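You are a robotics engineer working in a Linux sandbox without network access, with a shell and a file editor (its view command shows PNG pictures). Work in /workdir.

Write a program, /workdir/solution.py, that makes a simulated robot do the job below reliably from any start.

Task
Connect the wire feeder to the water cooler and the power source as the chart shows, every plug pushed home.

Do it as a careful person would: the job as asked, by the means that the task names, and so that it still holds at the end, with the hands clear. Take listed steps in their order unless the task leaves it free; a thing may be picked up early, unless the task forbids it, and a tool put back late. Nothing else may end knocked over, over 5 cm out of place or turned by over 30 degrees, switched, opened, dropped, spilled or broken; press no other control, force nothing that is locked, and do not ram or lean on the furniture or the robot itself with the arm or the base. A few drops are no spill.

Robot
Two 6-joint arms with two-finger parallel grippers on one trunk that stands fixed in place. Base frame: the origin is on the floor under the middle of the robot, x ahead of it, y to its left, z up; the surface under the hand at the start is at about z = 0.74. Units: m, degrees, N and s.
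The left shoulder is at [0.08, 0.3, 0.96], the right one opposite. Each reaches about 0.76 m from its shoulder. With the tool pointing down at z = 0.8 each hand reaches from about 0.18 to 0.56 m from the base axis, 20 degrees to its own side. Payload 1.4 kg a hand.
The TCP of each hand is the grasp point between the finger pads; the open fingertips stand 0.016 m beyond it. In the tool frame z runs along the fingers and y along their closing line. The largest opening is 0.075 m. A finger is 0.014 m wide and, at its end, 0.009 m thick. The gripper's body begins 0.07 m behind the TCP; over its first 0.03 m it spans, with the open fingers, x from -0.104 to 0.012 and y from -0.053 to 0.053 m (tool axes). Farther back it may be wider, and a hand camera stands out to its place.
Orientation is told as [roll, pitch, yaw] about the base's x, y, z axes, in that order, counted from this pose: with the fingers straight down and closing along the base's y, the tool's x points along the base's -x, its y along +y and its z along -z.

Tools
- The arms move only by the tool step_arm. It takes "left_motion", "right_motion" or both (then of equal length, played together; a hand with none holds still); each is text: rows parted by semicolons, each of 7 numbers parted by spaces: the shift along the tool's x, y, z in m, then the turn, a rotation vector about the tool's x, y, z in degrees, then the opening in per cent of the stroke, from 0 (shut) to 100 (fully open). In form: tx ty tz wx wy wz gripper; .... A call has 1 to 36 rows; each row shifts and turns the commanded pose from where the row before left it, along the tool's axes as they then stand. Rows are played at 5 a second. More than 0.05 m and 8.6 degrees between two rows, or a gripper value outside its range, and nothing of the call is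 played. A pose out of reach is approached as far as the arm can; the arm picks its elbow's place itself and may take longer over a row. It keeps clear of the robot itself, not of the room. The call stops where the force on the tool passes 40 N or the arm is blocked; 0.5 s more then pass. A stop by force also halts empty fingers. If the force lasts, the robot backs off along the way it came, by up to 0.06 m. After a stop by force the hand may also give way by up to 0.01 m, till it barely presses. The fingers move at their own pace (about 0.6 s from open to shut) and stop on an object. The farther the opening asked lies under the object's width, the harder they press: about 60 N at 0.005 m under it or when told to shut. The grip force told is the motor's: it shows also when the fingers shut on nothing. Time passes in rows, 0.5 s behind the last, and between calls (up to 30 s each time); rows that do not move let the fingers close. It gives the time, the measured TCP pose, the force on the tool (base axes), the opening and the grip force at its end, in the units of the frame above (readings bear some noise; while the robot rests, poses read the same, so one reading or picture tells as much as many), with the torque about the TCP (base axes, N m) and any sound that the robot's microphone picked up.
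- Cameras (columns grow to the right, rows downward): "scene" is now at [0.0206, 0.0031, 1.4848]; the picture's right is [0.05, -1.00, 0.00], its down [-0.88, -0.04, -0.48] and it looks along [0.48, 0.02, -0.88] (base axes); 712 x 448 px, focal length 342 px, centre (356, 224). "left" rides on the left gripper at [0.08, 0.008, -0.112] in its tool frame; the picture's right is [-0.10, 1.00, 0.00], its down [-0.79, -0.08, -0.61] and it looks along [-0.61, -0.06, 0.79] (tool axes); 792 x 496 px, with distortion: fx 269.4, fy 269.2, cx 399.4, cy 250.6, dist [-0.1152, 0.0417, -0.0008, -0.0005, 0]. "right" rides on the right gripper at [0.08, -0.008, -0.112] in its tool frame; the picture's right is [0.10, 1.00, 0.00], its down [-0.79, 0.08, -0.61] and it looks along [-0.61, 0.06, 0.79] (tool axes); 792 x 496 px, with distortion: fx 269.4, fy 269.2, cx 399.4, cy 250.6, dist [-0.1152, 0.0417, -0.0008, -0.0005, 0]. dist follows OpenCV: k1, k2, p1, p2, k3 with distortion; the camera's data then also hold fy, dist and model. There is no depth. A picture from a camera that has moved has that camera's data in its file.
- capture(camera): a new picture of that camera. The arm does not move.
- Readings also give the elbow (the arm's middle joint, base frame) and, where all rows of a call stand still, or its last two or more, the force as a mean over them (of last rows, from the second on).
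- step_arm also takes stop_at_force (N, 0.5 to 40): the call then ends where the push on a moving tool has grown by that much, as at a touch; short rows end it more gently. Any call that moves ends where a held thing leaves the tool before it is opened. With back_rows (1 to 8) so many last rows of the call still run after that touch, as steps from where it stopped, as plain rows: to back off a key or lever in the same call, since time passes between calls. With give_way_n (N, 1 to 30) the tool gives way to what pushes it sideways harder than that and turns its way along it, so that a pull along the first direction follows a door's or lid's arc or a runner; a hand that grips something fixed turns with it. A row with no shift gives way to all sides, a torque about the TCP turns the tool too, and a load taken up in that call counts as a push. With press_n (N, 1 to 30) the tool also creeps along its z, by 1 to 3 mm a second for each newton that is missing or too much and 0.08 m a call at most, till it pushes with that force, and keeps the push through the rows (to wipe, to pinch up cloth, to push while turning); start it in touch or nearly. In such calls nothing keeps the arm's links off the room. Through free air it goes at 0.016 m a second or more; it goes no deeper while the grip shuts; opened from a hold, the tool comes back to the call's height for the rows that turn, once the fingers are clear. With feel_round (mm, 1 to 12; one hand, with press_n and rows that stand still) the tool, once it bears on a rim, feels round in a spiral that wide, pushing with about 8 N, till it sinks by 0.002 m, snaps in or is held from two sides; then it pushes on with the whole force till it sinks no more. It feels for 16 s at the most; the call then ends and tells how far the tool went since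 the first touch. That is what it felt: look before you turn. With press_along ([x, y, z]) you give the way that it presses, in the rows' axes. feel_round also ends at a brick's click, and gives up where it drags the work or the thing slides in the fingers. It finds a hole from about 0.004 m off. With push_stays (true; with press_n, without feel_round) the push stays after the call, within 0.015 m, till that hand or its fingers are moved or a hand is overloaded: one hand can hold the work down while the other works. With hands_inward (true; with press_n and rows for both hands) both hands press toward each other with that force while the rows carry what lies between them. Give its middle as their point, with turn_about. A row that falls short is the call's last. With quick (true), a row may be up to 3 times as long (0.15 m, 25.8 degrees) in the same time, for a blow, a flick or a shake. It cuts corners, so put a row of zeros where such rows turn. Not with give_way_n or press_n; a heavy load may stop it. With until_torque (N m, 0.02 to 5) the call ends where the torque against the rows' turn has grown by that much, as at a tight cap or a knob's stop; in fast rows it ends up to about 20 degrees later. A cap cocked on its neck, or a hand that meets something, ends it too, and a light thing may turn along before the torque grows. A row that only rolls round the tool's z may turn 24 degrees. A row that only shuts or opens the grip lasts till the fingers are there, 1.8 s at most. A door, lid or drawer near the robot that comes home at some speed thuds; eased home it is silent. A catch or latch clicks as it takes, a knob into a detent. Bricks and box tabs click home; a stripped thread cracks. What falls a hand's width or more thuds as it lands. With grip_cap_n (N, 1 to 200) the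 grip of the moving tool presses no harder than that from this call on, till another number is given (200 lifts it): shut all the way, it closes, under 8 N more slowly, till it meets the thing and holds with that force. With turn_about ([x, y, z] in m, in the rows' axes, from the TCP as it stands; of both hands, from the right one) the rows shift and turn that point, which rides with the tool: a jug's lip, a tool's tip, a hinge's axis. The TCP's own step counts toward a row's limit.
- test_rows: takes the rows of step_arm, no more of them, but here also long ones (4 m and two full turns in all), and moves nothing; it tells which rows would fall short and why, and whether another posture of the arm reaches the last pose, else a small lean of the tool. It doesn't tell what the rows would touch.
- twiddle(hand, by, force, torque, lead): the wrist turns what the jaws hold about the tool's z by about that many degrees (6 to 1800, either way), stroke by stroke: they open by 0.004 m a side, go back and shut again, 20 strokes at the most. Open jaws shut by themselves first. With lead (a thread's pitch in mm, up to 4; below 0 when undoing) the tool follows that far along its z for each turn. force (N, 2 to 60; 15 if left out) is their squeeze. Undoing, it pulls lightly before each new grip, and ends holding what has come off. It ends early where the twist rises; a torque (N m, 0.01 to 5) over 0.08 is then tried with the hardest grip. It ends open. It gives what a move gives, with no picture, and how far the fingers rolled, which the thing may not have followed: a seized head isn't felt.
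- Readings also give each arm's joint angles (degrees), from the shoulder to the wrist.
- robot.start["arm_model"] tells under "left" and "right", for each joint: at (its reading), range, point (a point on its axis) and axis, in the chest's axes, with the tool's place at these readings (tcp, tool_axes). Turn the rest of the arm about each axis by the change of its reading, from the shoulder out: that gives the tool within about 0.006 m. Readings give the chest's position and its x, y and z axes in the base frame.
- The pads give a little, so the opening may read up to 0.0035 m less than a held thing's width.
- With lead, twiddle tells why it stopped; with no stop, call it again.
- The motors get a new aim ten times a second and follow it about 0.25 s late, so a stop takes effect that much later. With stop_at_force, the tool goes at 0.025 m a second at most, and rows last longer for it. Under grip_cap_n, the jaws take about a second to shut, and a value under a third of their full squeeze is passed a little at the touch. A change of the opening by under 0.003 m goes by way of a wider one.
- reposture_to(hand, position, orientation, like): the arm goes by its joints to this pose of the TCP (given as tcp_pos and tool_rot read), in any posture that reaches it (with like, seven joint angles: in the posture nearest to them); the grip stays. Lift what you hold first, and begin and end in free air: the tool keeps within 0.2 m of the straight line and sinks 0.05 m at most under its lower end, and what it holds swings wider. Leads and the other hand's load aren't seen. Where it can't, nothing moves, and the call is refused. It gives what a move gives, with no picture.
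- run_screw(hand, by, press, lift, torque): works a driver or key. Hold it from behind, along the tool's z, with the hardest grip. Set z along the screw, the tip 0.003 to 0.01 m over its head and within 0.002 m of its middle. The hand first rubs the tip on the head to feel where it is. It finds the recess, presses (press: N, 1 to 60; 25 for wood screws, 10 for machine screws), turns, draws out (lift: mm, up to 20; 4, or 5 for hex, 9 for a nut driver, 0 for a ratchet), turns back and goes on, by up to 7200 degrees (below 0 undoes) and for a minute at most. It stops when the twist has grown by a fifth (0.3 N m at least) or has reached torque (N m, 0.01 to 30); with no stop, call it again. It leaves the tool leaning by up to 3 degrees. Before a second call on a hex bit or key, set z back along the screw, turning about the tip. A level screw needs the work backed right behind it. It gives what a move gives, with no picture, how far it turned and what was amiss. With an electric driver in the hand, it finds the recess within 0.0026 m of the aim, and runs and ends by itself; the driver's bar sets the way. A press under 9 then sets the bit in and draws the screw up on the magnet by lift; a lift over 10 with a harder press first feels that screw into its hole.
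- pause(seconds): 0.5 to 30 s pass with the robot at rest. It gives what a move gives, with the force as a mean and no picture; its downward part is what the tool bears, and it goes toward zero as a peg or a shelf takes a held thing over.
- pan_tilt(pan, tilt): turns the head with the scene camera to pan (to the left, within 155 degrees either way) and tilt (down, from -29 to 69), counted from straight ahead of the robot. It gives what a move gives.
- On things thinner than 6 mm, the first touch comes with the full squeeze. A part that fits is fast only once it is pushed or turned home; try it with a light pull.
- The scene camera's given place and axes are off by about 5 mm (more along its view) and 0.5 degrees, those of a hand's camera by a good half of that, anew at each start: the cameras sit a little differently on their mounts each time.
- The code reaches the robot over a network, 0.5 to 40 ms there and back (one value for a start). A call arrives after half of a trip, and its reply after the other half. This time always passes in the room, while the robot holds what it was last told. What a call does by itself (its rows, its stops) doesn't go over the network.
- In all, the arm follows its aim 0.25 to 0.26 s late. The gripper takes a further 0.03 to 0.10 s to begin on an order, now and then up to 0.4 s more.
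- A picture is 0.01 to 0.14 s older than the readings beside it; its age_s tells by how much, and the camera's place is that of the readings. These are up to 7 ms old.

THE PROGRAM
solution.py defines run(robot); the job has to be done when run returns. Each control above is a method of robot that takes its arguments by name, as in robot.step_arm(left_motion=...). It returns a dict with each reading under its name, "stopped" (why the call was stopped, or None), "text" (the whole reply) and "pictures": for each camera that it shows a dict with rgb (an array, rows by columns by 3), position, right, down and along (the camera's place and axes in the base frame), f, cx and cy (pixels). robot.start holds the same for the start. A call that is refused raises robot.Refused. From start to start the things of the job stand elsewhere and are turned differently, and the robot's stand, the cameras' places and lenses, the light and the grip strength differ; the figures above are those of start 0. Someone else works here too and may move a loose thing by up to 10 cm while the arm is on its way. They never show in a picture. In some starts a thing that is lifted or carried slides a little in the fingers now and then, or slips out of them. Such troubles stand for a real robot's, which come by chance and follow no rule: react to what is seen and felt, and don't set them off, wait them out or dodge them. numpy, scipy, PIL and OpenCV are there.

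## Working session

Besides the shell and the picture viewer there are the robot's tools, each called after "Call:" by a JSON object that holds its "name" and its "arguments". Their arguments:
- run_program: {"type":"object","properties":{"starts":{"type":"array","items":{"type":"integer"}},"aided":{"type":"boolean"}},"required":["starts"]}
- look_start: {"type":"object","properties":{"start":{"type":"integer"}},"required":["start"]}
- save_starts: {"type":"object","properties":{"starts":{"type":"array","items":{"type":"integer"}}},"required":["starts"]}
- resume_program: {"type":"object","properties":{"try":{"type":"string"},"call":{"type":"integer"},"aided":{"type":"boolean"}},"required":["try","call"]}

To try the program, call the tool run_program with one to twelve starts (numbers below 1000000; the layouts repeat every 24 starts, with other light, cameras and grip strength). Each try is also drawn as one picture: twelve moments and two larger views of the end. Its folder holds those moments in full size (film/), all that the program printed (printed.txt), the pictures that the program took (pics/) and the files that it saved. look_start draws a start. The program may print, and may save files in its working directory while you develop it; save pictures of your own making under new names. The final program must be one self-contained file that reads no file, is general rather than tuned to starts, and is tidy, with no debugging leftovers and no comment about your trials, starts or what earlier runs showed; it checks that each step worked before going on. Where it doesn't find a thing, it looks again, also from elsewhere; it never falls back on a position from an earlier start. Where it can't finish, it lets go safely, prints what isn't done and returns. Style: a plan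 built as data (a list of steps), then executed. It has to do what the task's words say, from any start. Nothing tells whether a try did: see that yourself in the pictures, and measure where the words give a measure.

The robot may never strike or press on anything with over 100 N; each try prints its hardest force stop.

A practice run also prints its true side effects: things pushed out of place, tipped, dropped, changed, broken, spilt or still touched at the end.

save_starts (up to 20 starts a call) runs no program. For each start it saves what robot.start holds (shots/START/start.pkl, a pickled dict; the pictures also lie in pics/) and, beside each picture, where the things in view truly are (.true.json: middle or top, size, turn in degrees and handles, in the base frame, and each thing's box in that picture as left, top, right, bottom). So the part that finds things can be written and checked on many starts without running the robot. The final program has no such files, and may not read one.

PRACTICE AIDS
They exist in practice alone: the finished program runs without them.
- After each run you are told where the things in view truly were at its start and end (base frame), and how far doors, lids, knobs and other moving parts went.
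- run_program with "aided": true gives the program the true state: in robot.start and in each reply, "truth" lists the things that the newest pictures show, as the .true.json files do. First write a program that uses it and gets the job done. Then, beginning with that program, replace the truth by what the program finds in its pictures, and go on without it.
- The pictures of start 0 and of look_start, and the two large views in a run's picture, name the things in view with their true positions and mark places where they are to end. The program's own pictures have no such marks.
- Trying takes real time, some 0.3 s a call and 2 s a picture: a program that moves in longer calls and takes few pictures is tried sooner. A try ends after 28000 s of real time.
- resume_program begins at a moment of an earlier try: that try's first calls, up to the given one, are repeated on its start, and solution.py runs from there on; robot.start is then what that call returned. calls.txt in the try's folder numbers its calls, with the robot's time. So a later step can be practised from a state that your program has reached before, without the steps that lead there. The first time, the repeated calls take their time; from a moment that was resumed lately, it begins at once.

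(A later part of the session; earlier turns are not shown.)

Call:
{"name": "run_program", "arguments": {"starts": [2,4,5,10,20,22], "aided": true}}

```text
start 2: the program ran to its end; ended at 1614 s after 849 calls; force stops 1, the hardest at 40 N; side effects: hook red lead a on the floor; hook red lead b on the floor; hook grey lead a is still touched; picture: runs/030_start2/film.png
truly, at the start (base frame, m): blue hose middle [0.465, 0.042, 0.746]; blue plug middle [0.466, 0.29, 0.749], turned 2.0 degrees; blue plug middle [0.449, -0.205, 0.749], turned 176.0 degrees; red hose middle [0.342, 0.0, 0.746]; red plug middle [0.368, 0.247, 0.749], turned 169.0 degrees; red plug middle [0.316, -0.247, 0.749], turned 172.0 degrees; green hose middle [0.359, -0.273, 0.746]; green plug middle [0.361, -0.025, 0.749], turned 174.0 degrees; green plug middle [0.357, -0.522, 0.749], turned 178.0 degrees; grey lead middle [0.296, -0.244, 0.746]; grey plug middle [0.3, 0.007, 0.752], turned 180.0 degrees; grey plug middle [0.295, -0.495, 0.752], turned 0.0 degrees; black lead middle [0.258, -0.119, 0.748]; black plug middle [0.278, 0.142, 0.753], turned -5.0 degrees; black plug middle [0.238, -0.379, 0.753], turned 176.0 degrees; water cooler middle [0.602, 0.133, 0.861], turned -89.0 degrees
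truly, at the end (base frame, m): blue hose middle [0.339, 0.091, 0.783]; blue plug middle [0.465, 0.17, 0.794], turned 91.0 degrees; blue plug middle [0.466, -0.004, 0.795], turned 89.0 degrees; green hose middle [0.348, -0.227, 0.795]; green plug middle [0.466, -0.114, 0.795], turned -91.0 degrees; green plug middle [0.477, -0.339, 0.795], turned 82.0 degrees; grey lead middle [0.298, -0.058, 1.169]; grey plug middle [0.276, -0.039, 1.415], turned -15.0 degrees; grey plug middle [0.307, -0.06, 0.919], turned 166.0 degrees; black lead middle [0.321, -0.338, 0.787]; black plug middle [0.457, -0.224, 0.794], turned 92.0 degrees; black plug middle [0.454, -0.461, 0.794], turned -93.0 degrees
TIMEOUT
seated 6 missing ['red/f', 'red/c', 'grey/f', 'grey/p'] setbacks 32 real 3027 cpu 384

start 4: the program ran to its end; ended at 1672 s after 880 calls; force stops 0; side effects: hook red lead a is still touched; picture: runs/030_start4/film.png
truly, at the start (base frame, m): blue hose middle [0.468, 0.068, 0.75]; blue plug middle [0.424, 0.312, 0.749], turned 7.0 degrees; blue plug middle [0.517, -0.175, 0.749], turned -163.0 degrees; red hose middle [0.386, -0.005, 0.746]; red plug middle [0.367, 0.242, 0.749], turned 0.0 degrees; red plug middle [0.439, -0.246, 0.749], turned -161.0 degrees; green hose middle [0.474, -0.195, 0.746]; green plug middle [0.503, 0.052, 0.749], turned 173.0 degrees; green plug middle [0.458, -0.443, 0.749], turned -2.0 degrees; grey lead middle [0.361, -0.237, 0.746]; grey plug middle [0.343, 0.013, 0.752], turned -176.0 degrees; grey plug middle [0.384, -0.488, 0.752], turned 5.0 degrees; black lead middle [0.288, -0.149, 0.748]; black plug middle [0.301, 0.112, 0.753], turned -3.0 degrees; black plug middle [0.275, -0.41, 0.753],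 turned 177.0 degrees; water cooler middle [0.66, 0.2, 0.861], turned -90.0 degrees
truly, at the end (base frame, m): blue hose middle [0.4, 0.136, 0.781]; blue plug middle [0.525, 0.24, 0.794], turned 91.0 degrees; blue plug middle [0.523, 0.036, 0.794], turned 87.0 degrees; red hose middle [0.368, 0.103, 0.822]; red plug middle [0.372, 0.324, 0.813], turned 162.0 degrees; red plug middle [0.523, -0.019, 0.855], turned 89.0 degrees; green hose middle [0.404, -0.177, 0.795]; green plug middle [0.525, -0.074, 0.794], turned 90.0 degrees; green plug middle [0.534, -0.29, 0.795], turned 78.0 degrees; grey lead middle [0.399, 0.177, 0.747]; grey plug middle [0.437, 0.424, 0.752], turned 177.0 degrees; grey plug middle [0.328, -0.064, 0.752], turned -19.0 degrees; black lead middle [0.375, -0.289, 0.786]; black plug middle [0.519, -0.184, 0.794], turned 95.0 degrees; black plug middle [0.502, -0.41, 0.794], turned 78.0 degrees; water cooler middle [0.66, 0.2, 0.861], turned -90.0 degrees
TIMEOUT
seated 7 missing ['red/c', 'grey/f', 'grey/p'] setbacks 28 real 3053 cpu 333

start 5: the program ran to its end; ended at 1756 s after 908 calls; force stops 2, the hardest at 40 N; side effects: hook red lead a is still touched; picture: runs/030_start5/film.png
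truly, at the start (base frame, m): blue hose middle [0.42, 0.037, 0.748]; blue plug middle [0.403, 0.284, 0.749], turned 4.0 degrees; blue plug middle [0.428, -0.211, 0.749], turned -179.0 degrees; red hose middle [0.317, 0.017, 0.746]; red plug middle [0.308, 0.265, 0.749], turned 177.0 degrees; red plug middle [0.325, -0.231, 0.749], turned -180.0 degrees; green hose middle [0.411, -0.127, 0.746]; green plug middle [0.462, 0.116, 0.749], turned 165.0 degrees; green plug middle [0.38, -0.373, 0.749], turned 176.0 degrees; grey lead middle [0.308, -0.217, 0.746]; grey plug middle [0.293, 0.034, 0.752], turned -176.0 degrees; grey plug middle [0.326, -0.467, 0.752], turned 4.0 degrees; black lead middle [0.248, -0.134, 0.748]; black plug middle [0.248, 0.127, 0.753], turned 0.0 degrees; black plug middle [0.248, -0.395, 0.753], turned -180.0 degrees; water cooler middle [0.607, 0.188, 0.861], turned -91.0 degrees
truly, at the end (base frame, m): blue hose middle [0.349, 0.133, 0.782]; blue plug middle [0.473, 0.229, 0.794], turned 89.0 degrees; blue plug middle [0.476, 0.045, 0.795], turned -84.0 degrees; red hose middle [0.315, 0.116, 0.82]; red plug middle [0.317, 0.333, 0.806], turned 159.0 degrees; red plug middle [0.476, -0.009, 0.854], turned -96.0 degrees; green hose middle [0.254, -0.134, 0.742]; green plug middle [0.476, -0.066, 0.795], turned -89.0 degrees; green plug middle [0.09, -0.218, 0.599], turned 105.0 degrees; grey lead middle [0.264, -0.308, 0.754]; grey plug middle [0.235, -0.06, 0.756], turned -12.0 degrees; grey plug middle [0.302, -0.555, 0.752], turned -166.0 degrees; black lead middle [0.329, -0.262, 0.781]; black plug middle [0.469, -0.174, 0.794], turned 88.0 degrees; black plug middle [0.46, -0.384, 0.794], turned 76.0 degrees; water cooler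 middle [0.607, 0.188, 0.861], turned -91.0 degrees
TIMEOUT
seated 6 missing ['red/c', 'green/p', 'grey/f', 'grey/p'] setbacks 22 real 3079 cpu 266

start 10: the program ran to its end; ended at 1675 s after 895 calls; force stops 0; side effects: hook grey lead a is still touched; picture: runs/030_start10/film.png
truly, at the start (base frame, m): blue hose middle [0.453, -0.247, 0.748]; blue plug middle [0.506, -0.005, 0.749], turned 168.0 degrees; blue plug middle [0.407, -0.491, 0.749], turned -11.0 degrees; red hose middle [0.351, -0.001, 0.749]; red plug middle [0.389, 0.243, 0.749], turned -3.0 degrees; red plug middle [0.272, -0.234, 0.753], turned 162.0 degrees; green hose middle [0.453, -0.166, 0.746]; green plug middle [0.425, 0.08, 0.749], turned 5.0 degrees; green plug middle [0.49, -0.412, 0.749], turned -173.0 degrees; grey lead middle [0.368, -0.087, 0.746]; grey plug middle [0.341, 0.162, 0.752], turned -178.0 degrees; grey plug middle [0.394, -0.336, 0.752], turned 0.0 degrees; black lead middle [0.291, -0.192, 0.748]; black plug middle [0.293, 0.069, 0.753], turned -179.0 degrees; black plug middle [0.29, -0.453, 0.753], turned -180.0 degrees; water cooler middle [0.66, 0.2, 0.861], turned -90.0 degrees
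truly, at the end (base frame, m): blue hose middle [0.396, 0.161, 0.778]; blue plug middle [0.525, 0.24, 0.795], turned 88.0 degrees; blue plug middle [0.507, 0.042, 0.794], turned -94.0 degrees; red hose middle [0.39, 0.072, 0.813]; red plug middle [0.525, 0.16, 0.794], turned 91.0 degrees; red plug middle [0.508, -0.013, 0.855], turned -88.0 degrees; green hose middle [0.402, -0.182, 0.793]; green plug middle [0.507, -0.068, 0.794], turned 89.0 degrees; green plug middle [0.543, -0.287, 0.795], turned 89.0 degrees; grey lead middle [0.321, -0.049, 1.163]; grey plug middle [0.295, -0.045, 1.413], turned -57.0 degrees; grey plug middle [0.324, -0.049, 0.912], turned 124.0 degrees; black lead middle [0.382, -0.298, 0.784]; black plug middle [0.5, -0.179, 0.794], turned 91.0 degrees; black plug middle [0.531, -0.41, 0.794], turned 86.0 degrees
TIMEOUT
seated 8 missing ['grey/f', 'grey/p'] setbacks 31 real 3047 cpu 389

start 20: the program ran to its end; ended at 1616 s after 722 calls; force stops 14, the hardest at 87 N; side effects: hook red lead a on the floor; hook red lead b on the floor; hook grey lead a is still touched; hook grey lead b does not stay where it was left; picture: runs/030_start20/film.png
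truly, at the start (base frame, m): blue hose middle [0.481, 0.151, 0.746]; blue plug middle [0.501, 0.398, 0.749], turned 175.0 degrees; blue plug middle [0.462, -0.097, 0.749], turned -4.0 degrees; red hose middle [0.35, 0.004, 0.746]; red plug middle [0.346, 0.252, 0.749], turned 178.0 degrees; red plug middle [0.353, -0.244, 0.749], turned 179.0 degrees; green hose middle [0.394, -0.159, 0.746]; green plug middle [0.378, 0.089, 0.749], turned -178.0 degrees; green plug middle [0.411, -0.407, 0.749], turned 180.0 degrees; grey lead middle [0.296, -0.103, 0.746]; grey plug middle [0.279, 0.147, 0.752], turned -176.0 degrees; grey plug middle [0.317, -0.353, 0.752], turned 4.0 degrees; black lead middle [0.234, -0.071, 0.748]; black plug middle [0.232, 0.19, 0.753], turned 0.0 degrees; black plug middle [0.235, -0.332, 0.753], turned -179.0 degrees; water cooler middle [0.607, 0.186, 0.861], turned -88.0 degrees
truly, at the end (base frame, m): blue hose middle [0.276, -0.21, 0.77]; blue plug middle [0.293, -0.367, 0.749], turned -167.0 degrees; blue plug middle [0.41, -0.237, 0.754], turned -153.0 degrees; green hose middle [0.36, -0.166, 0.787]; green plug middle [0.476, -0.065, 0.795], turned 89.0 degrees; green plug middle [0.494, -0.272, 0.795], turned 77.0 degrees; grey lead middle [0.31, -0.057, 1.16]; grey plug middle [0.378, -0.038, 1.392], turned 133.0 degrees; grey plug middle [0.299, -0.062, 0.91], turned -40.0 degrees; black lead middle [0.33, -0.271, 0.777]; black plug middle [0.469, -0.175, 0.794], turned -85.0 degrees; black plug middle [0.461, -0.392, 0.795], turned 80.0 degrees; power source middle [0.635, -0.365, 0.871], turned -102.0 degrees
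TIMEOUT
seated 4 missing ['blue/f', 'blue/c', 'red/f', 'red/c', 'grey/f', 'grey/p'] setbacks 49 real 3044 cpu 395

start 22: the program ran to its end; ended at 1584 s after 850 calls; force stops 0; side effects: none; picture: runs/030_start22/film.png
truly, at the start (base frame, m): blue hose middle [0.388, 0.17, 0.747]; blue plug middle [0.354, 0.416, 0.749], turned -170.0 degrees; blue plug middle [0.407, -0.077, 0.749], turned 0.0 degrees; red hose middle [0.309, 0.022, 0.747]; red plug middle [0.3, 0.27, 0.749], turned -175.0 degrees; red plug middle [0.309, -0.226, 0.749], turned -11.0 degrees; green hose middle [0.322, -0.115, 0.748]; green plug middle [0.365, 0.124, 0.75], turned -48.0 degrees; green plug middle [0.345, -0.36, 0.749], turned -169.0 degrees; grey lead middle [0.232, -0.089, 0.748]; grey plug middle [0.345, 0.134, 0.752], turned -32.0 degrees; grey plug middle [0.164, -0.328, 0.752], turned 174.0 degrees; black lead middle [0.301, 0.11, 0.757]; black plug middle [0.142, 0.317, 0.753], turned 36.0 degrees; black plug middle [0.448, -0.105, 0.755], turned -145.0 degrees; water cooler middle [0.554, 0.294, 0.861], turned -91.0 degrees
truly, at the end (base frame, m): blue hose middle [0.318, 0.235, 0.78]; blue plug middle [0.419, 0.335, 0.794], turned 88.0 degrees; blue plug middle [0.466, 0.155, 0.795], turned 77.0 degrees; red hose middle [0.312, 0.245, 0.802]; red plug middle [0.292, 0.471, 0.749], turned 158.0 degrees; red plug middle [0.462, 0.101, 0.854], turned -90.0 degrees; green hose middle [0.327, -0.059, 0.795]; green plug middle [0.458, 0.045, 0.795], turned 86.0 degrees; green plug middle [0.44, -0.179, 0.795], turned 87.0 degrees; grey lead middle [0.25, 0.249, 0.747]; grey plug middle [0.259, 0.5, 0.752], turned -2.0 degrees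; grey plug middle [0.236, -0.002, 0.752], turned -180.0 degrees; black lead middle [0.301, -0.169, 0.779]; black plug middle [0.441, -0.064, 0.794], turned 86.0 degrees; black plug middle [0.423, -0.302, 0.794], turned 89.0 degrees; water cooler middle [0.554, 0.294, 0.861], turned -91.0 degrees
TIMEOUT
seated 7 missing ['red/c', 'grey/f', 'grey/p'] setbacks 17 real 3005 cpu 330
```

```bash
cd /workdir; python3 dev/sm.py '030*' | cut -c1-1500; sed 's/ hois take let_ take IN IN/ OK/g' /tmp/off_all.txt | cut -c1-400
```

```text
##### 030_start10
black 25s: [10] L~f 23/+14@89 s34 flip m2 0.80 hoist takeR18.... (m0.86) ^-3.8 letgo takeL41.. (m0.81) ^-0.8 pushLf59 roll-15 ok x4 pushRp97 roll35 ok x8
green 246s: [143] L~f 10/+15@95 s28 flip l40 m-1 0.73 hoist takeR150..... (m0.78) ^-3.2 letgo takeL175..... (m0.71) ^0.2 pushLf198 ok x3 pushRp230 ok x2
grey 431s: [257] L~f 18/+23@95 s28 m3 0.55 hoist takeR265.. !!269 the plug does not hang where it should; hoist takeR271... (m0.23) !!283 the plug does not hang still; hoist takeR286... (m0.10) !!" hoist takeR302.. (m-0.01) !!" hoist takeR315... (m0.26) ^-12.0 !!332 the plug does not lie right between the fingers; hoist takeR336.. (m0.29) ^-7.6 !!" hoist takeR355... (m0.32) ^-12.0 !!" hoist takeR375.. (m0.23) !!385 the plug does not hang still; hoist takeR388.. (m0.16) !!" hoist takeR401.. (m0.26) ^-12.0 !!416 the plug does not lie right between the fingers; hoist takeR420... (m0.18) !!432 the plug does not hang still; hoist takeR435.. (m0.08) !!" hoist takeR448.. (m0.16) !!" hoist takeR461... (m0.25) !!" hoist takeR477.. (m0.00) !!" down [499] L~f 17/+47@87 s28 flip m3 0.53 hoist takeR507... (m0.51) ^-12.0 !!524 the plug does not lie right between the fingers; hoist takeR528.. (m0.57) ^-12.0 !!" down
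red 1040s: [556] L~c 7/+30@79 s28 r-15 m-1 0.64 down
blue 1067s: [570] R~f 15/-37@-106 s28 m3 0.27 hoist takeL578.. (m0.60) ^0.4 letgo takeR596..... (m0.73) ^-2.2 !!618 the right arm fell short; letgo !!620 the left arm fell short; letgo !!" letgo !!" letgo takeR627.. (m0.72) ^-0.8 !!643 the right arm fell short; letgo !!645  row 16 (left hand): the arm was blocked (arm ne; letgo !!646 the right arm fell short; letgo !!648 the left arm fell short; letgo !!649 the right arm fell short; letgo !!651 the left arm fell short; letgo takeR655... (m0.73) ^0.0 !!673 the right arm fell short; letgo !!675 the left arm fell short; letgo takeR679.... (m0.75) ^-1.0 pushRf700 ok x2 pushLc730 ok x1
red 1421s: [757] L~c 17/+48@92 s28 flip m3 0.78 hoist takeR765.. (m0.79) ^-1.4 letgo takeL783... (m0.69) ^-0.6 pushRf803 ok x1 pushLc825 ok x1
grey 1579s: [847] L~f 13/+47@81 s28 m3 0.59 hoist takeR855.... (m0.33) ^-12.0 !!874 the plug does not lie right between the fingers; hoist takeR878.. (m0.32) ^-12.0 !!"
##### 030_start2
black 23s: [10] L~f 21/+26@86 s34 flip m2 0.89 hoist takeR17.... (m0.38) ^-3.0 letgo takeL39...... (m0.83) ^-5.8 pushLf65 roll-15 ok x1 pushRp90 roll35 ok x1
green 197s: [120] R~p 12/-41@-90 s28 m3 0.74 hoist takeL129........ (m0.84) ^-0.6 letgo takeR159....... (m0.85) ^-3.0 pushLf187 ok x1 pushRp212 ok x2
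grey 388s: [239] L~f 18/+12@89 s28 flip m3 0.81 hoist takeR247.... (m0.71) ^-12.0 !!264 the plug does not lie right between the fingers; hoist takeR268.. (m0.80) ^-12.0 !!" hoist takeR287.. (m0.73) ^-12.0 !!" hoist takeR306.. (m0.72) ^-12.0 !!" hoist takeR324.. (m0.72) ^-12.0 !!" hoist takeR343.. (m0.76) ^-12.0 !!" hoist takeR362.. (m0.79) ^-12.0 !!" hoist takeR380.. (m0.76) ^-6.8 !!" hoist takeR398.. (m0.76) ^-12.0 !!" hoist takeR416.. (m0.77) ^-12.0 !!" hoist takeR434.. (m0.74) ^-12.0 !!" hoist takeR453.. (m0.77) ^-12.0 !!" hoist takeR472.. (m0.78) ^-12.0 !!" hoist takeR491.. (m0.76) ^-11.8 !!" hoist takeR509.. (m0.77) ^-12.0 !!" hoist takeR527.. (m0.79) ^-12.0 !!" hoist takeR547. !!549 the plug does not hang where it should; hoist takeR552... (m0.73) ^-12.0 !!569 the plug does not lie right between the fingers; hoist takeR573.. (m0.72) ^-12.0 !!" down
red 1078s: [601] L~c 13/+27@86 s28 flip m3 0.82 down !!609  row 1 (left hand): the held thing left the tool; !!609 !! The red lead has slipped out of the left hand;
blue 1098s: [612] L~c 2/+40@94 s28 l-20 m2 0.67 hoist takeR620.. (m0.76) ^-1.8 letgo takeL639...... (m0.71) ^-11.8 !!662 the plug does not lie right between the fingers; hoist takeL666.. (m0.72) ^-0.4 pushRf683 ok x1 pushLc708 ok x2
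red 1301s: [735] L~c 13/+24@89 s80 flip m0 0.32 hoist !!742  row 10 (left hand):  40 N ; hoist takeR746..... (m0.83) ^-1.2 letgo takeL769. !!771 the plug does not hang where it should; hoist takeL774. !!" hoist takeL779. !!" hoist takeL784. !!" hoist takeL788. !!" hoist takeL792. !!" down THUD, THUD [811] NOHOLD !!811 the red lead is not in view and in reach; [818] NOHOLD !!"
grey 1550s: [819] L~f 19/+44@101 s28 m3 0.76 hoist takeR827.... (m0.73) ^-12.0 !!845 the plug does not lie right between the fingers;
##### 030_start20
black 23s: [10] R~p 26/-27@-89 s34 m2 0.80 hoist takeL18..... (m0.84) ^-2.0 letgo takeR43....... (m0.87) ^0.6 !!70 the right arm fell short; letgo takeL74.... (m0.79) ^-0.8 pushLf96 ok x1 pushRp123 roll35 ok x2
green 248s: [152] L~f 11/+15@94 s28 flip r15 m-1 0.66 hoist takeR160.... (m0.78) ^-1.2 letgo takeL183...... (m0.62) ^-1.0 pushLf208 ok x5 pushRp245 roll5 ok x1
grey 436s: [268] L~f 21/+22@92 s28 flip m3 0.55 !!273  row 1 (left hand):  40 N ; [277] L~f 20/+16@102 s86 flip m-0 0.58 hoist takeR284........ (m0.57) ^-12.0 !!311 the plug does not lie right between the fingers; hoist takeR316....... (m0.53) ^-12.0 !!" hoist takeR345... (m0.33) ^-12.0 !!" hoist takeR367.. (m0.50) ^-3.8 letgo takeL386. !!388 the plug does not hang where it should; hoist takeL390. !!" hoist takeL394. !!" hoist takeL398. !!" hoist takeL402. !!" hoist takeL406. !!" down [419] R~p 19/-48@-88 s28 m3 0.62 hoist takeL427. !!" hoist takeL431. !!" hoist takeL435. !!" hoist takeL439. !!" hoist takeL443. !!" down
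red 893s: [456] L~c 14/+32@91 s28 m3 0.62 down
blue 920s: [476] L~c -1/+46@75 s80 m0 0.00 !!481 the fingers did not close on it alone; [491] L~c -1/+41@85 s128 l-20 m-3 0.00 high4 hoist takeR499. !!501 the plug does not hang where it should; down [512] R~f 17/+6@-40 s44 flip m2 0.46 hoist takeL519.. !!523 the hanging plug is out of reach; hoist takeL526. !!528 the plug does not hang where it should; hoist takeL530.. (m0.20) !!540 the plug does not hang still; hoist takeL544. !!546 the plug does not hang where it should; hoist !!548  row 8 (right hand):  81 N ; down !!550  row 2 (right hand):  77 N ; down !!552  row 3 (right hand):  84 N ; down !!554  row 3 (right hand):  77 N ; down !!556  row 2 (right hand):  77 N ; down !!558  row 2 (right hand):  82 N ; down !!560  row 2 (right hand):  85 N ; down !!562  row 2 (right hand):  82 N ; down !!564  row 2 (right hand):  87 N ; down !!566  row 2 (right hand):  78 N ; down !!568  row 2 (right hand):  85 N ; down !!570  row 2 (right hand):  80 N ; down !!572  row 2 (right hand):  81 N ;
red 1221s: [575] L~c 16/+45@90 s28 l20 m2 0.66 hoist takeR583... (m0.78) ^0.2 letgo takeL604. !!606 the plug does not hang where it should; hoist takeL608. !!" hoist takeL612. !!" hoist takeL616. !!" hoist takeL620. !!" hoist takeL624. !!" down THUD, THUD THUD [643] NOHOLD !!643 the red lead is not in view and in reach; [650] NOHOLD !!"
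grey 1429s: [651] R~p 22/-51@-85 s28 m3 0.56 hoist takeL659. !!661 the plug does not hang where it should; hoist takeL663. !!" hoist takeL667. !!" hoist takeL671. !!" hoist takeL675. !!" down [688] L~f 22/-0@103 s28 flip m2 0.70 hoist takeR697..... (m0.55) ^-12.0 !!718 the plug does not lie right between the fingers;
##### 030_start22
black 23s: [10] R~p 9/-3@-59 s190 flip m-10 0.34 hoist takeL17.... (m0.56) ^-2.8 letgo SHORT takeR39....... SHORT (m0.68) ^-2.4 pushLf67 ok x1 pushRp93 roll40 ok x1
green 199s: [119] R~p 9/-41@-74 s28 m3 0.74 hoist takeL128.. (m0.60) ^-1.4 letgo takeR147..... (m0.56) ^-2.6 pushLf171 ok x3 pushRp203 ok x1
grey 367s: [225] L~f 14/+7@60 s28 flip m3 0.54 hoist takeR233... (m0.40) ^-12.0 !!250 the plug does not lie right between the fingers; hoist takeR255... (m0.50) ^-12.0 !!" hoist takeR277.. (m0.44) ^-12.0 !!" hoist takeR297.. (m0.46) ^-12.0 !!" hoist takeR317.... (m0.59) ^-12.0 !!" hoist takeR341.. (m0.45) ^-12.0 !!" hoist takeR361.. (m0.61) ^-12.0 !!" hoist takeR381... (m0.59) ^-7.6 !!" hoist takeR403... (m0.49) ^-12.0 !!" hoist takeR425.. (m0.45) ^-5.6 letgo takeL443. !!445 the plug does not hang where it should; hoist takeL448. !!" hoist takeL453. !!" hoist takeL458. !!" hoist takeL463. !!" hoist takeL468. !!" down [481] L~f 24/-2@97 s28 flip m3 0.66 hoist takeR489... (m0.59) ^-12.0 !!506 the plug does not lie right between the fingers; down
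red 1016s: [519] L~c 16/+4@77 s28 m1 0.61 down
blue 1044s: [533] L~c 15/+36@107 s28 m3 0.41 hoist takeR541.. (m0.59) ^-1.6 letgo takeL560..... (m0.58) ^-1.6 pushRf584 roll10 ok x2 pushLc615 ok x2
red 1214s: [643] L~c 25/+35@95 s80 m0 0.73 hoist takeR651.. (m0.52) ^0.6 letgo takeL670..... (m0.43) ^-1.6 pushRf693 ok x5 pushLc730 !!771 the plug did not find the socket; x10 down [780] L~c 22/+35@86 s92 m-1 0.66 down [794] L~c 25/+30@82 s104 m-4 0.65 high5 down [808] L!c 20/+38@79 m-1 0.63 high11 down [822] L~c 20/+42@85 s28 m3 0.65 down [836] L~c 22/+28@109 s152 m-5 0.68 high6 down
##### 030_start4
black 23s: [10] L~f 24/+20@85 s34 flip m2 0.84 hoist takeR17.... (m0.86) ^-2.6 letgo SHORT takeL40... (m0.81) ^-3.2 pushLf59 roll-15 ok x1 pushRp88 roll40 !!129 the plug did not find the socket; x10 down [138] R!p 19/-48@-77 m12 0.66 pushRp146 roll35 ok x1
green 287s: [172] L~f 3/+13@85 s28 flip r30 m-15 0.76 high8 !!177 the fingers did not close on it alone; [181] L~f 3/+13@80 s28 flip l20 r30 m-12 0.82 high10 !!" [190] R~p 3/+11@76 s44 l20 r-30 m-17 0.82 high12 !!" [199] L~f 6/-2@76 s176 flip l20 r15 m-23 0.84 blind high4 hoist takeR206. !!208 the plug does not hang where it should; hoist takeR211. !!" hoist takeR216. !!" hoist takeR220. !!" hoist takeR225. !!" down [239] L~f 6/+8@77 s92 flip r15 m-4 0.77 hoist takeR247....... (m0.70) ^-0.8 letgo takeL276.. (m0.72) ^-0.8 pushLf292 ok x2 pushRp319 ok x2
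grey 665s: [345] L~f 20/+9@92 s28 flip m3 0.66 hoist takeR353.. (m0.55) ^-12.0 !!368 the plug does not lie right between the fingers; hoist takeR372.. (m0.54) ^-12.0 !!" hoist takeR391.. (m0.49) ^-12.0 !!" hoist takeR409.. (m0.34) !!422 the fingers did not close on it alone; hoist takeR426.. (m0.44) ^-12.0 !!440 the plug does not lie right between the fingers; hoist takeR444.. (m0.54) ^-12.0 !!" hoist takeR463.. (m0.54) ^-4.2 letgo takeL482. !!484 the plug does not hang where it should; hoist takeL486. !!" hoist takeL490. !!" hoist takeL494. !!" hoist takeL498. !!" hoist takeL502. !!" down [515] L~f 24/+4@88 s28 flip m3 0.60 hoist takeR523... (m0.53) ^-6.6 !!540 the plug does not lie right between the fingers; hoist takeR544.. (m0.44) ^-12.0 !!" hoist takeR563.. (m0.47) ^-6.4 !!" hoist takeR582.. (m0.32) ^-12.0 !!" down
red 1191s: [608] L~c 17/+28@98 s80 m-3 0.72 high8 down
blue 1218s: [622] R~f 19/+32@-100 s28 flip l40 m1 0.60 hoist takeL629.. (m0.69) ^-2.0 letgo takeR648... (m0.75) ^-0.8 pushRf668 ok x4 pushLc701 !!740 the plug did not find the socket; x10 down [749] L!c 14/+46@73 m14 0.65 pushLc757 ok x3
red 1506s: [789] L~c 5/+53@84 s36 flip l-20 m2 0.68 high14 !!794 the fingers did not close on it alone; [798] L~c 5/+53@83 s36 flip l-20 m2 0.73 high17 !!" [807] L~c 7/+40@71 s164 m-14 0.72 high5 hoist takeR815.. (m0.77) ^-0.6 letgo takeL833..... (m0.70) ^-3.6 pushRf857 ok x1
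##### 030_start5
black 24s: [10] L~f 24/+20@90 s34 flip m2 0.86 hoist takeR18... (m0.89) ^4.6 letgo takeL38.... (m0.78) ^0.0 pushLf60 roll-5 ok x8 pushRp110 roll45 !!155 the plug did not find the socket; x10 down [164] R!p 15/-47@-74 m13 0.67 pushRp172 roll35 ok x1
green 332s: [193] R~p 11/-25@-93 s80 flip m-3 0.46 hoist takeL202.... (m0.72) ^-1.2 letgo takeR225.... (m0.77) ^0.4 pushLf247 ok x9 pushRp297 roll5 !!348 the plug did not click home; x9 down [357] R!p 23/-33@-73 m14 0.63 pushRp365 roll5 !!407 the plug did not find the socket; x10 down [416] R!p 26/-33@-86 r-7 m12 0.60 high4 !!422 !! The green lead has slipped out of the right h; [425] R!p 27/-33@-89 r-15 m11 0.54 high5 pushRp433 roll5 !!473 the plug did not find the socket; x10 down [482] R!p 23/-34@-73 m14 0.58 pushRp490 roll10 !!" x10 down [540] R~p 27/-35@-86 s28 r-15 m-1 0.67 down [554] R~p 23/-35@-75 s28 m3 0.69 down
grey 988s: [568] R~p 18/-41@-88 s28 m3 0.58 hoist takeL576. !!578 the plug does not hang where it should; hoist takeL580. !!" hoist takeL584. !!" hoist takeL588. !!" hoist takeL592. !!" down [605] R~p 19/-47@-87 s28 m3 0.60 hoist takeL613. !!" hoist takeL617. !!" hoist takeL621. !!" hoist takeL625. !!" hoist takeL629. !!" down [642] R~p 23/-47@-89 s28 m3 0.66 hoist takeL650. !!" hoist takeL654. !!" hoist takeL658. !!" hoist takeL662. !!" hoist takeL666. !!" down
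red 1363s: [679] L~c 18/+33@93 s28 m3 0.75 !!684  row 1 (left hand):  40 N ; [688] R~f 17/-17@-87 s28 m3 0.59 down
blue 1410s: [702] L~c 10/+19@95 s28 flip r15 m-1 0.54 hoist takeR710.. (m0.75) ^-2.4 letgo takeL729.. (m0.61) ^-0.2 pushRf746 ok x1 pushLc773 ok x9
red 1611s: [822] R~f 24/-46@-95 s28 m3 0.64 hoist takeL831.... (m0.65) ^-0.4 letgo takeR854...... (m0.74) ^-0.6 pushRf880 ok x2
0 10 59s rows 939 | black L~ OK | green R~ OK | grey L~ OK | red L~ down | blue L~ OK | red L~ OK
1 10 57s rows 916 | black L~ OK | green R~ OK | grey L~ OK | red L~ down | blue L~ OK | red L~ OK
4 10 56s rows 955 | black L~ OK | green R~ OK | grey L~ OK | red L~ down | blue L~ OK | red L~ OK
6 10 55s rows 877 | black L~ OK | green R~ OK | grey R~ OK | red L~ down | blue L~ OK | red L~ OK
8 10 53s rows 925 | black L~ OK | green L~ OK | grey R~ OK | red L~ down | blue L~ OK | red R~ OK
9 10 46s rows 916 | black L~ OK | green L~ OK | grey R~ OK | red L~ down | blue L~ OK | red L~ OK
10 10 49s rows 970 | black L~ OK | green L~ OK | grey R~ OK | red L~ down | blue R~ OK | red L~ OK
11 10 54s rows 1032 | black L~ OK | green R~ OK | grey L~ OK | red L~ down | blue L~ OK | red L~ OK
13 10 44s rows 869 | black L~ OK | green L~ OK | grey L~ OK | red L~ down | blue L~ OK | red L~ OK
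14 10 49s rows 913 | black R~ OK | green R~ OK | grey L~ OK | red L~ down | blue L~ OK | red L~ OK
15 10 48s rows 1023 | black L~ OK | green L~ OK | grey L~ OK | red L~ down | blue L~ OK | red L~ OK
16 10 60s rows 985 | black L~ OK | green L~ OK | grey L~ OK | red L~ down | blue L~ OK | red L~ OK
17 10 59s rows 905 | black L~ OK | green L~ OK | grey L~ OK | red L~ down | blue L~ OK | red L~ OK
18 10 60s rows 934 | black L~ OK | green R~ OK | grey L~ OK | red L~ down | blue L~ OK | red L~ OK
19 10 61s rows 890 | black L~ OK | green R~ OK | grey L~ OK | red L~ down | blue L~ OK | red L~ OK
20 10 64s rows 998 | black L~ OK | green L~ OK | grey L~ OK | red L~ down | blue L~ OK | red L~ OK
21 10 50s rows 951 | black L~ OK | green R~ OK | grey L~ OK | red L~ down | blue L~ OK | red L~ OK
22 10 51s rows 923 | black R~ OK | green R~ OK | grey L~ OK | red L~ down | blue L~ OK | red L~ OK
23 10 46s rows 974 | black L~ OK | green R~ OK | grey L~ OK | red L~ down | blue L~ OK | red L~ OK
12 6 102s rows 1394 | black R~ OK | green L~ OK | grey L~ OK | red L~ down | blue L~ hois take let_ take !!tback: a place is out of reach let_ take !!tback: a place is out of reach let_ take !!tback: a place is out of reach let_ down | red L~ hois take let_ take !!tback: a place is out of reach let_ take !!tback: a place is out of reach let_ take !!tback: a place is out of reach let_ down
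```

```bash
cd /workdir; cat src/p4_leads.py; cat dev/fw.py; cat dev/mp.py
```

```text
# ------------------------------------------------------------------------------ plugs and cables

SPINE_STEP = 0.012
PLUG_MATCH = 0.25


def parts_met(lead, plugs, origin, rays):
    """For each plug pose (at its tip, x ahead) and each ray, the part that it meets first, or -1."""
    start = apply(np.swapaxes(plugs.axes, -1, -2), origin - plugs.at).astype(np.float32)
    ox, oy, oz = start.T[..., None]
    dx, dy, dz = np.moveaxis((np.swapaxes(plugs.axes, -1, -2) @ rays.T).astype(np.float32), 1, 0)
    square = dy * dy + dz * dz
    closest = -(oy * dy + oz * dz) / square
    miss = (oy * dz - oz * dy) ** 2 / square
    nearest, met = np.full(dx.shape, np.inf, np.float32), np.full(dx.shape, -1)
    for index, (front, back, first, last, _) in enumerate(lead.parts):
        half = np.sqrt(np.maximum((((first + last) / 2 * MM) ** 2 - miss) / square, 0))
        a, b = (-front * MM - ox) / dx, (-back * MM - ox) / dx
        enter = np.maximum(closest - half, np.minimum(a, b))
        hit = (enter < np.minimum(closest + half, np.maximum(a, b))) & (enter < nearest)
        nearest, met = np.where(hit, enter, nearest), np.where(hit, index, met)
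    return met


def fit_plug(sight, lead, pose_at, spread, firmness):
    """Fits a plug's shape, posed by pose_at(x), to a picture. Returns its pose and a match from -1 to 1."""
    match = sight.matcher(lead, pose_at(np.zeros((1, len(spread))))[0], 2 * spread[1] + 0.002)
    best, _ = climb(lambda x: match(pose_at(x)) - firmness * np.square(x / spread).sum(1), np.zeros(len(spread)), spread,
                    rounds=8, keep=5, brood=14)
    return pose_at(best[None])[0], float(match(pose_at(best[None]))[0])


def fit_hanging(sights, lead, guess, doubt):
    """Fits a plug in the air, whose place is known but for so much doubt, to pictures. Returns its pose, its cable's and a match."""
    middle = level(lead.length / 2, 0, 0, 0)
    cable = replace(lead, parts=((0, 120, *lead.parts[-1][2:]),), radius=lead.cable_radius)
    spread = np.array([0.004, 0.003, 0.004, 3 * DEG, 3 * DEG, 2 * DEG, 2 * DEG])

    def poses(x):
        plugs = (guess @ middle.inverse()).nudged(np.insert(x[:, :5], 3, 0, axis=1)) @ middle
        return plugs, (plugs @ level(-lead.length, 0, 0, 0)).nudged(np.column_stack([0 * x[:, :4], x[:, 5:]]))

    def resemblance(x):
        return sum(sight.resembles(lead, poses(x)[0]) for sight in sights) - np.square(x[:, :3] / doubt) @ [4, 1, 1]

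    def match(x):
        return np.mean([matcher(pose) for pair in matchers for matcher, pose in zip(pair, poses(x))], 0)

    across = np.arange(-doubt, doubt, 0.004)
    best, _ = climb(resemblance, grid(across[::3] / 2, across, across, *[[0]] * 4), 0.003 * (np.arange(7) < 3), rounds=5)
    for share in (1, 0.4):
        plugs, cables = poses(best[None])
        matchers = [(sight.matcher(lead, plugs[0], 0.008 * share), sight.matcher(cable, cables[0], 0.014 * share)) for sight in sights]
        best, _ = climb(lambda x: match(x) - 0.002 * np.square(x / spread)[:, 3:].sum(1), best, share * spread, rounds=7, keep=5, brood=18)
    plugs, cables = poses(best[None])
    return plugs[0], cables[0], float(match(best[None])[0])


def plug_probes(lead):
    """(behind the tip, to the side, toward the camera, weight) of test points on and round a plug, by look."""
    probes = {part[4]: [] for part in lead.parts}
    for front, back, first, last, look in lead.parts:
        radius, body = (first + last) / 2 * MM, first * MM > 0.9 * lead.radius and look == lead.look
        for behind in np.linspace(front + 3, back - 3, 4 if body else 2) * MM:
            probes[look].append((behind, 0, radius, 1 if body else 1.5))
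            for way in (-1, 1):
                if body:
                    probes[look].append((behind, way * 0.65 * radius, 0.75 * radius, 1))
                    probes[look].append((behind, way * (radius + 0.004), 0, -0.5))
                elif look == lead.look or front == 0:
                    probes[lead.look].append((behind, way * (radius + 0.005), 0, -0.5))
    probes[lead.look].append((-0.006, 0, 0, -1))
    return {look: np.array(points) for look, points in probes.items()}


@dataclass
class Sighting:
    """One end of a lead: poses along it from the plug's tip backward, and which of them were seen."""
    plug: Pose
    match: float
    spine: Pose
    behind: np.ndarray
    shown: np.ndarray
    bench: "Bench" = field(repr=False)

    @property
    def credit(self):
        """The match, less something where no cable shows right behind the plug."""
        return self.match - 0.3 * (1 - self.shown[self.behind > 0.085][:8].mean())


class Sight:
    """What one picture shows where it is not hidden."""

    def __init__(self, view, hidden=0):
        self.view = view
        self.evidence = view.evidence((view.robot | hidden) > 0, 0.5)

    def shows(self, look, points):
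        """From -1 to 1: whether these points have that look; 0 where they cannot be seen."""
        uv, inside = self.view.project(points)
        return 2 * sample(self.evidence[look], uv) * inside

    def spill(self, look, points):
        """From 0 to 1: whether that look, or one like it, goes on at these points beside a lead."""
        return sample(self.view.looks["neutral" if look in ("dark", "light") else look], self.view.project(points)[0])

    def resembles(self, lead, plugs):
        """A quick and rough measure of how much there seems to be a plug at these poses."""
        aside = unit(np.cross(plugs.ahead, self.view.pose.at - plugs.at))
        frames = Pose(plugs.at, np.stack([-plugs.ahead, aside, np.cross(aside, plugs.ahead)], -1))
        return sum(self.shows(look, frames.points(at[:, :3])) @ at[:, 3] for look, at in plug_probes(lead).items())

    def rise_of(self, lead, plug):
        """How much higher than at this pose the front of a plug shows, seen from behind between the fingers."""
        rises, around = np.arange(-0.012, 0.009, 0.0002), np.linspace(-30, 30, 9) * DEG
        rim = np.column_stack([np.full(9, -lead.body[0]), lead.radius * np.sin(around), lead.radius * np.cos(around)])
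        return rises[np.argmax(np.cumsum(self.shows(lead.look, plug.points(rim + rises[:, None, None] * UP)).mean(1)))]

    def matcher(self, lead, guess, slack):
        """A function that tells from -1 to 1 how well plugs at poses near the guess match the picture."""
        view, room = self.view, lead.radius + slack
        near = np.zeros(view.robot.shape, np.uint8)
        fill_hull(near, view.project(guess.points(grid((-lead.parts[-1][1] * MM - 0.004, 0.008), (-room, room), (-room, room))))[0])
        rows, columns = np.nonzero(near)
        if len(rows) < 20:
            return lambda plugs: np.zeros(len(plugs.at))
        pick = RANDOM.integers(len(rows), size=2500)
        uv = np.column_stack([columns[pick], rows[pick]]) + RANDOM.uniform(-0.5, 0.5, (len(pick), 2))
        rays = view.rays_at(uv)
        gains = np.array([sample(self.evidence[part[4]], uv) for part in lead.parts] + [np.zeros(len(uv))])
        area = max(1, (parts_met(lead, guess[None], view.pose.at, rays) >= 0).sum())
        return lambda plugs: 2 * gains[parts_met(lead, plugs, view.pose.at, rays), np.arange(len(uv))].sum(1) / area


class Bench(Sight):
    """What one picture shows of the bench top."""

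    def __init__(self, view, calibration, seated=()):
        rays = view.rays(2)
        reach = (TABLE + 0.015 - view.pose.at[2]) / np.minimum(rays[..., 2], -1e-3)
        cooler = calibration.panel("cooler")
        zones = Box(cooler, (-0.40, -0.98, -0.1), (-0.02, WALL, 0.1)), Box(cooler, (-0.1, -0.76, -0.1), (0.16, WALL, 0.1))
        hidden = np.all([zone.distance(view.pose.at + rays * reach[..., None]) > 0 for zone in zones], 0)
        for box in calibration.boxes(seated):
            hidden |= box.hit_by(view.pose.at, rays) < reach
        super().__init__(view, view.enlarged(hidden))
        self.found = {}

    def spots(self, look, height, radius, count):
        """Places on the bench, the thickest patches of that look first."""
        rows, columns = np.nonzero(self.evidence[look] > 0.1)
        if len(rows) == 0:
            return np.zeros((0, 3))
        pick = RANDOM.permutation(len(rows))[:20000]
        rays = self.view.rays_at(np.column_stack([columns[pick], rows[pick]]))
        points = self.view.pose.at + rays * ((height - self.view.pose.at[2]) / np.minimum(rays[:, 2:], -1e-3))
        points = points[np.unique(np.rint(points / 0.005), axis=0, return_index=True)[1]]
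        ring = spin(2, np.arange(8) * np.pi / 4)[..., 0]
        inner, outer = (self.shows(look, points[:, None] + k * radius * ring).mean(1) for k in (0.7, 3))
        return points[np.argsort(0.6 * outer - inner)[:count]]

    def plugs(self, lead):
        """The plugs of this lead that lie in view, as (pose, match), the best first."""
        height = TABLE + lead.radius
        middle = np.array([-lead.body.mean(), 0, 0])

        def pose_at(x):
            return level(x[:, 0], x[:, 1], height, x[:, 2]) @ Pose(-middle, np.eye(3))

        def score(x):
            return self.resembles(lead, pose_at(x))

        spots = self.spots(lead.look, height, lead.radius, 300)
        starts = np.array([(x, y, heading) for x, y, _ in spots for heading in np.arange(20) * np.pi / 10])
        marks = score(starts) if len(starts) else np.zeros(0)
        found = []
        while len(found) < 3 and (marks > 0).any():
            close = np.linalg.norm(starts[:, :2] - starts[np.argmax(marks), :2], axis=1) < 0.03
            x, _ = climb(score, starts[close], [0.003, 0.003, 6 * DEG], rounds=5)
            marks[close | (np.linalg.norm(starts[:, :2] - x[:2], axis=1) < 0.03)] = -1
            plug, match = fit_plug(self, lead, lambda d: pose_at(x + d), np.array([0.002, 0.002, 3 * DEG]), 0.001)
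            flanks = grid(-lead.length * np.array([0.1, 0.4, 0.7, 1]), np.array([-1, 1]) * (lead.radius + 0.01), [0])
            found.append((plug, match - self.spill(lead.look, plug.points(flanks)).mean()))
        found.sort(key=lambda plug: -plug[1])
        middles = [plug.points([middle])[0] for plug, _ in found]
        return [found[i] for i in range(len(found))
                if all(np.linalg.norm(middles[i] - better) > 0.035 for better in middles[:i])]

    def trace(self, lead, start, length):
        """Follows a cable along the x of the start pose. Returns poses along it and how well each shows."""
        height, side = TABLE + lead.cable_radius, lead.cable_radius + 0.007
        paths = np.array([[[start.at[0], start.at[1], start.heading, 0, 0]]])
        marks = np.zeros(1)
        bends = np.arange(-4, 5) * 5 * DEG
        for _ in range(round(length / SPINE_STEP)):
            parent, bend = np.repeat(np.arange(len(paths)), len(bends)), np.tile(bends, len(paths))
            x, y, heading, last_bend, _ = paths[parent, -1].T
            heading = heading + bend
            step = level(x + SPINE_STEP * np.cos(heading), y + SPINE_STEP * np.sin(heading), height, heading)
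            shown = self.shows(lead.look, step.points([(-0.006, 0, 0), (0, 0.002, 0), (0, -0.002, 0)])).mean(1)
            spill = self.spill(lead.look, step.points([(0, side, 0), (0, -side, 0)])).max(1)
            shown = np.where(shown > 0, shown * (1 - 0.9 * spill), np.maximum(shown, -0.5))
            marks = marks[parent] + shown - 2 * bend ** 2 - 2 * (bend - last_bend) ** 2
            paths = np.concatenate([paths[parent], np.column_stack([step.at[:, :2], heading, bend, shown])[:, None]], 1)
            order = np.argsort(-marks)
            cells = np.rint(paths[order, -1, :3] / [0.003, 0.003, 8 * DEG])
            keep = order[np.sort(np.unique(cells, axis=0, return_index=True)[1])[:120]]
            paths, marks = paths[keep], marks[keep]
        x, y, heading, _, shown = paths[0, 1:].T
        return level(x, y, height, heading), shown

    def sighting(self, lead, plug, match):
        """A plug in view with the cable behind it."""
        rear = plug @ level(-lead.length, 0, 0, np.pi)
        cable, shown = self.trace(lead, rear, CABLE_LENGTH)
        on_plug = np.arange(lead.pin + 0.014, lead.length - 0.004, 0.008)
        spine = level(*np.vstack([plug.at - on_plug[:, None] * plug.ahead, cable.at]).T,
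                      np.r_[np.full(len(on_plug), plug.heading), cable.heading + np.pi])
        behind = np.r_[on_plug, lead.length + SPINE_STEP * np.arange(1, len(shown) + 1)]
        return Sighting(plug, match, spine, behind, np.r_[np.ones(len(on_plug)), shown] > 0.3, self)

    def ends(self, lead):
        """The sightings of this lead's plugs, the most credible first."""
        if lead.look not in self.found:
            ends = [self.sighting(lead, plug, match) for plug, match in self.plugs(lead) if match > PLUG_MATCH]
            self.found[lead.look] = sorted((end for end in ends if end.credit > PLUG_MATCH - 0.1), key=lambda end: -end.credit)
        return list(self.found[lead.look])

    def lost_ends(self, lead):
        """Where a cable in view passes out of sight, each taken as an end with its plug just beyond."""
        spots = self.spots(lead.look, TABLE + lead.cable_radius, lead.cable_radius, 300)
        if len(spots) < 10:
            return []
        index, heading = grid(np.arange(len(spots)), np.arange(18) * np.pi / 18).T
        seeds = level(*spots[index.astype(int)].T, heading)
        shown = self.shows(lead.look, seeds.points(grid(np.arange(-0.03, 0.031, 0.006), (-0.011, 0, 0.011), [0])))
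        seed = seeds[np.argmax(shown.reshape(len(index), -1, 3).mean(1) @ [-0.5, 1, -0.5])]
        ends = []
        for way in (0, np.pi):
            cable, shown = self.trace(lead, seed @ level(0, 0, 0, way), CABLE_LENGTH)
            last = np.argmax(np.cumsum(shown - 0.15))
            end = self.sighting(lead, cable[last] @ level(lead.length + 0.01, 0, 0, 0), 0.0)
            end.shown &= end.behind > lead.length
            if end.shown.sum() > 6:
                ends.append(end)
        return ends

    def plug_near(self, lead, plug):
        """The plug that lies about where it is expected, and its match."""
        middle = level(lead.length / 2, 0, 0, 0)
        return fit_plug(self, lead, lambda x: plug @ middle.inverse() @ level(x[:, 0], x[:, 1], 0, x[:, 2]) @ middle,
                        np.array([0.006, 0.006, 4 * DEG]), 0.01)

    def cable_near(self, lead, pose):
        """The stretch of cable that lies nearest to where it is expected, and how well it shows."""
        along = np.linspace(-0.025, 0.025, 9)

        def pose_at(x):
            return pose @ level(0, x[:, 0], 0, x[:, 1])

        def score(x):
            stretch = pose_at(x)
            on = self.shows(lead.look, stretch.points(grid(along, np.array([-0.7, 0, 0.7]) * lead.cable_radius, [0])))
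            beside = self.spill(lead.look, stretch.points(grid(along, np.array([-2, 2]) * lead.cable_radius, [0])))
            return on.mean(1) - beside.mean(1) - 4 * np.abs(x[:, 0])

        x, shown = climb(score, grid(np.arange(-0.03, 0.031, 0.002), np.arange(-24, 25, 8) * DEG), [0.001, 3 * DEG], 4)
        return pose_at(x[None])[0], shown

    def clutter(self, lead, poses, places):
        """From 0 to 1: how much of other leads lies at these places (ahead, aside) about the poses."""
        points = poses.points(np.concatenate([places, np.zeros_like(places[..., :1])], -1))
        points[..., 2] = TABLE + 0.006
        looks = {other.look for other in LEADS.values()} - {lead.look}
        return np.minimum(3 * np.max([self.shows(look, points) for look in looks], 0).clip(0).mean(-1), 1)


"""fw.py run calls...: multi-view hanging fits drawn on their pictures"""
from fv import *
P=pics(sys.argv[1]); T=[]
for n in map(int,sys.argv[2:]):
    colour,guess,plug,pose,cam,mount,tool,views=pickle.load(open(f'/workdir/runs/{sys.argv[1]}/fit_{n:03d}.pkl','rb'))
    for k,pose,raw,_ in views:
        v=view(P[k][0],cam); v.pose=pose; im=v.rgb[...,::-1].astype(np.uint8).copy()
        draw(im,v,LEADS[colour],plug,(255,0,255)); cv2.polylines(im,[np.rint(v.project(plug.points(grid(-np.arange(0.07,0.2,0.01),[0],[0])))[0]).astype(np.int32)],False,(0,255,255),1); im=im[:330,150:650].copy()
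        cv2.putText(im,str(k),(5,22),0,0.7,(0,255,255),2); T.append(im)
while len(T)%3: T.append(0*T[0])
cv2.imwrite('/workdir/dev/g.png',np.vstack([np.hstack(T[i:i+3]) for i in range(0,len(T),3)]))
"""mp.py run pic... : montage; scene pictures are cropped and enlarged"""
import sys,glob,cv2,numpy as np
d='/workdir/runs/'+sys.argv[1]+'/pics/'; T=[]
for n in sys.argv[2:]:
    f=glob.glob(d+'%03d_*.png'%int(n))[0]; im=cv2.imread(f)
    im=cv2.resize(im[130:360,170:570],(640,368),interpolation=cv2.INTER_CUBIC) if 'scene' in f else cv2.resize(im[:456],(640,368),interpolation=cv2.INTER_AREA)
    cv2.putText(im,n,(5,22),0,0.7,(0,255,255),2); T.append(im)
while len(T)%2: T.append(0*T[0])
cv2.imwrite('/workdir/dev/g.png',np.vstack([np.hstack(T[i:i+2]) for i in range(0,len(T),2)]))
```

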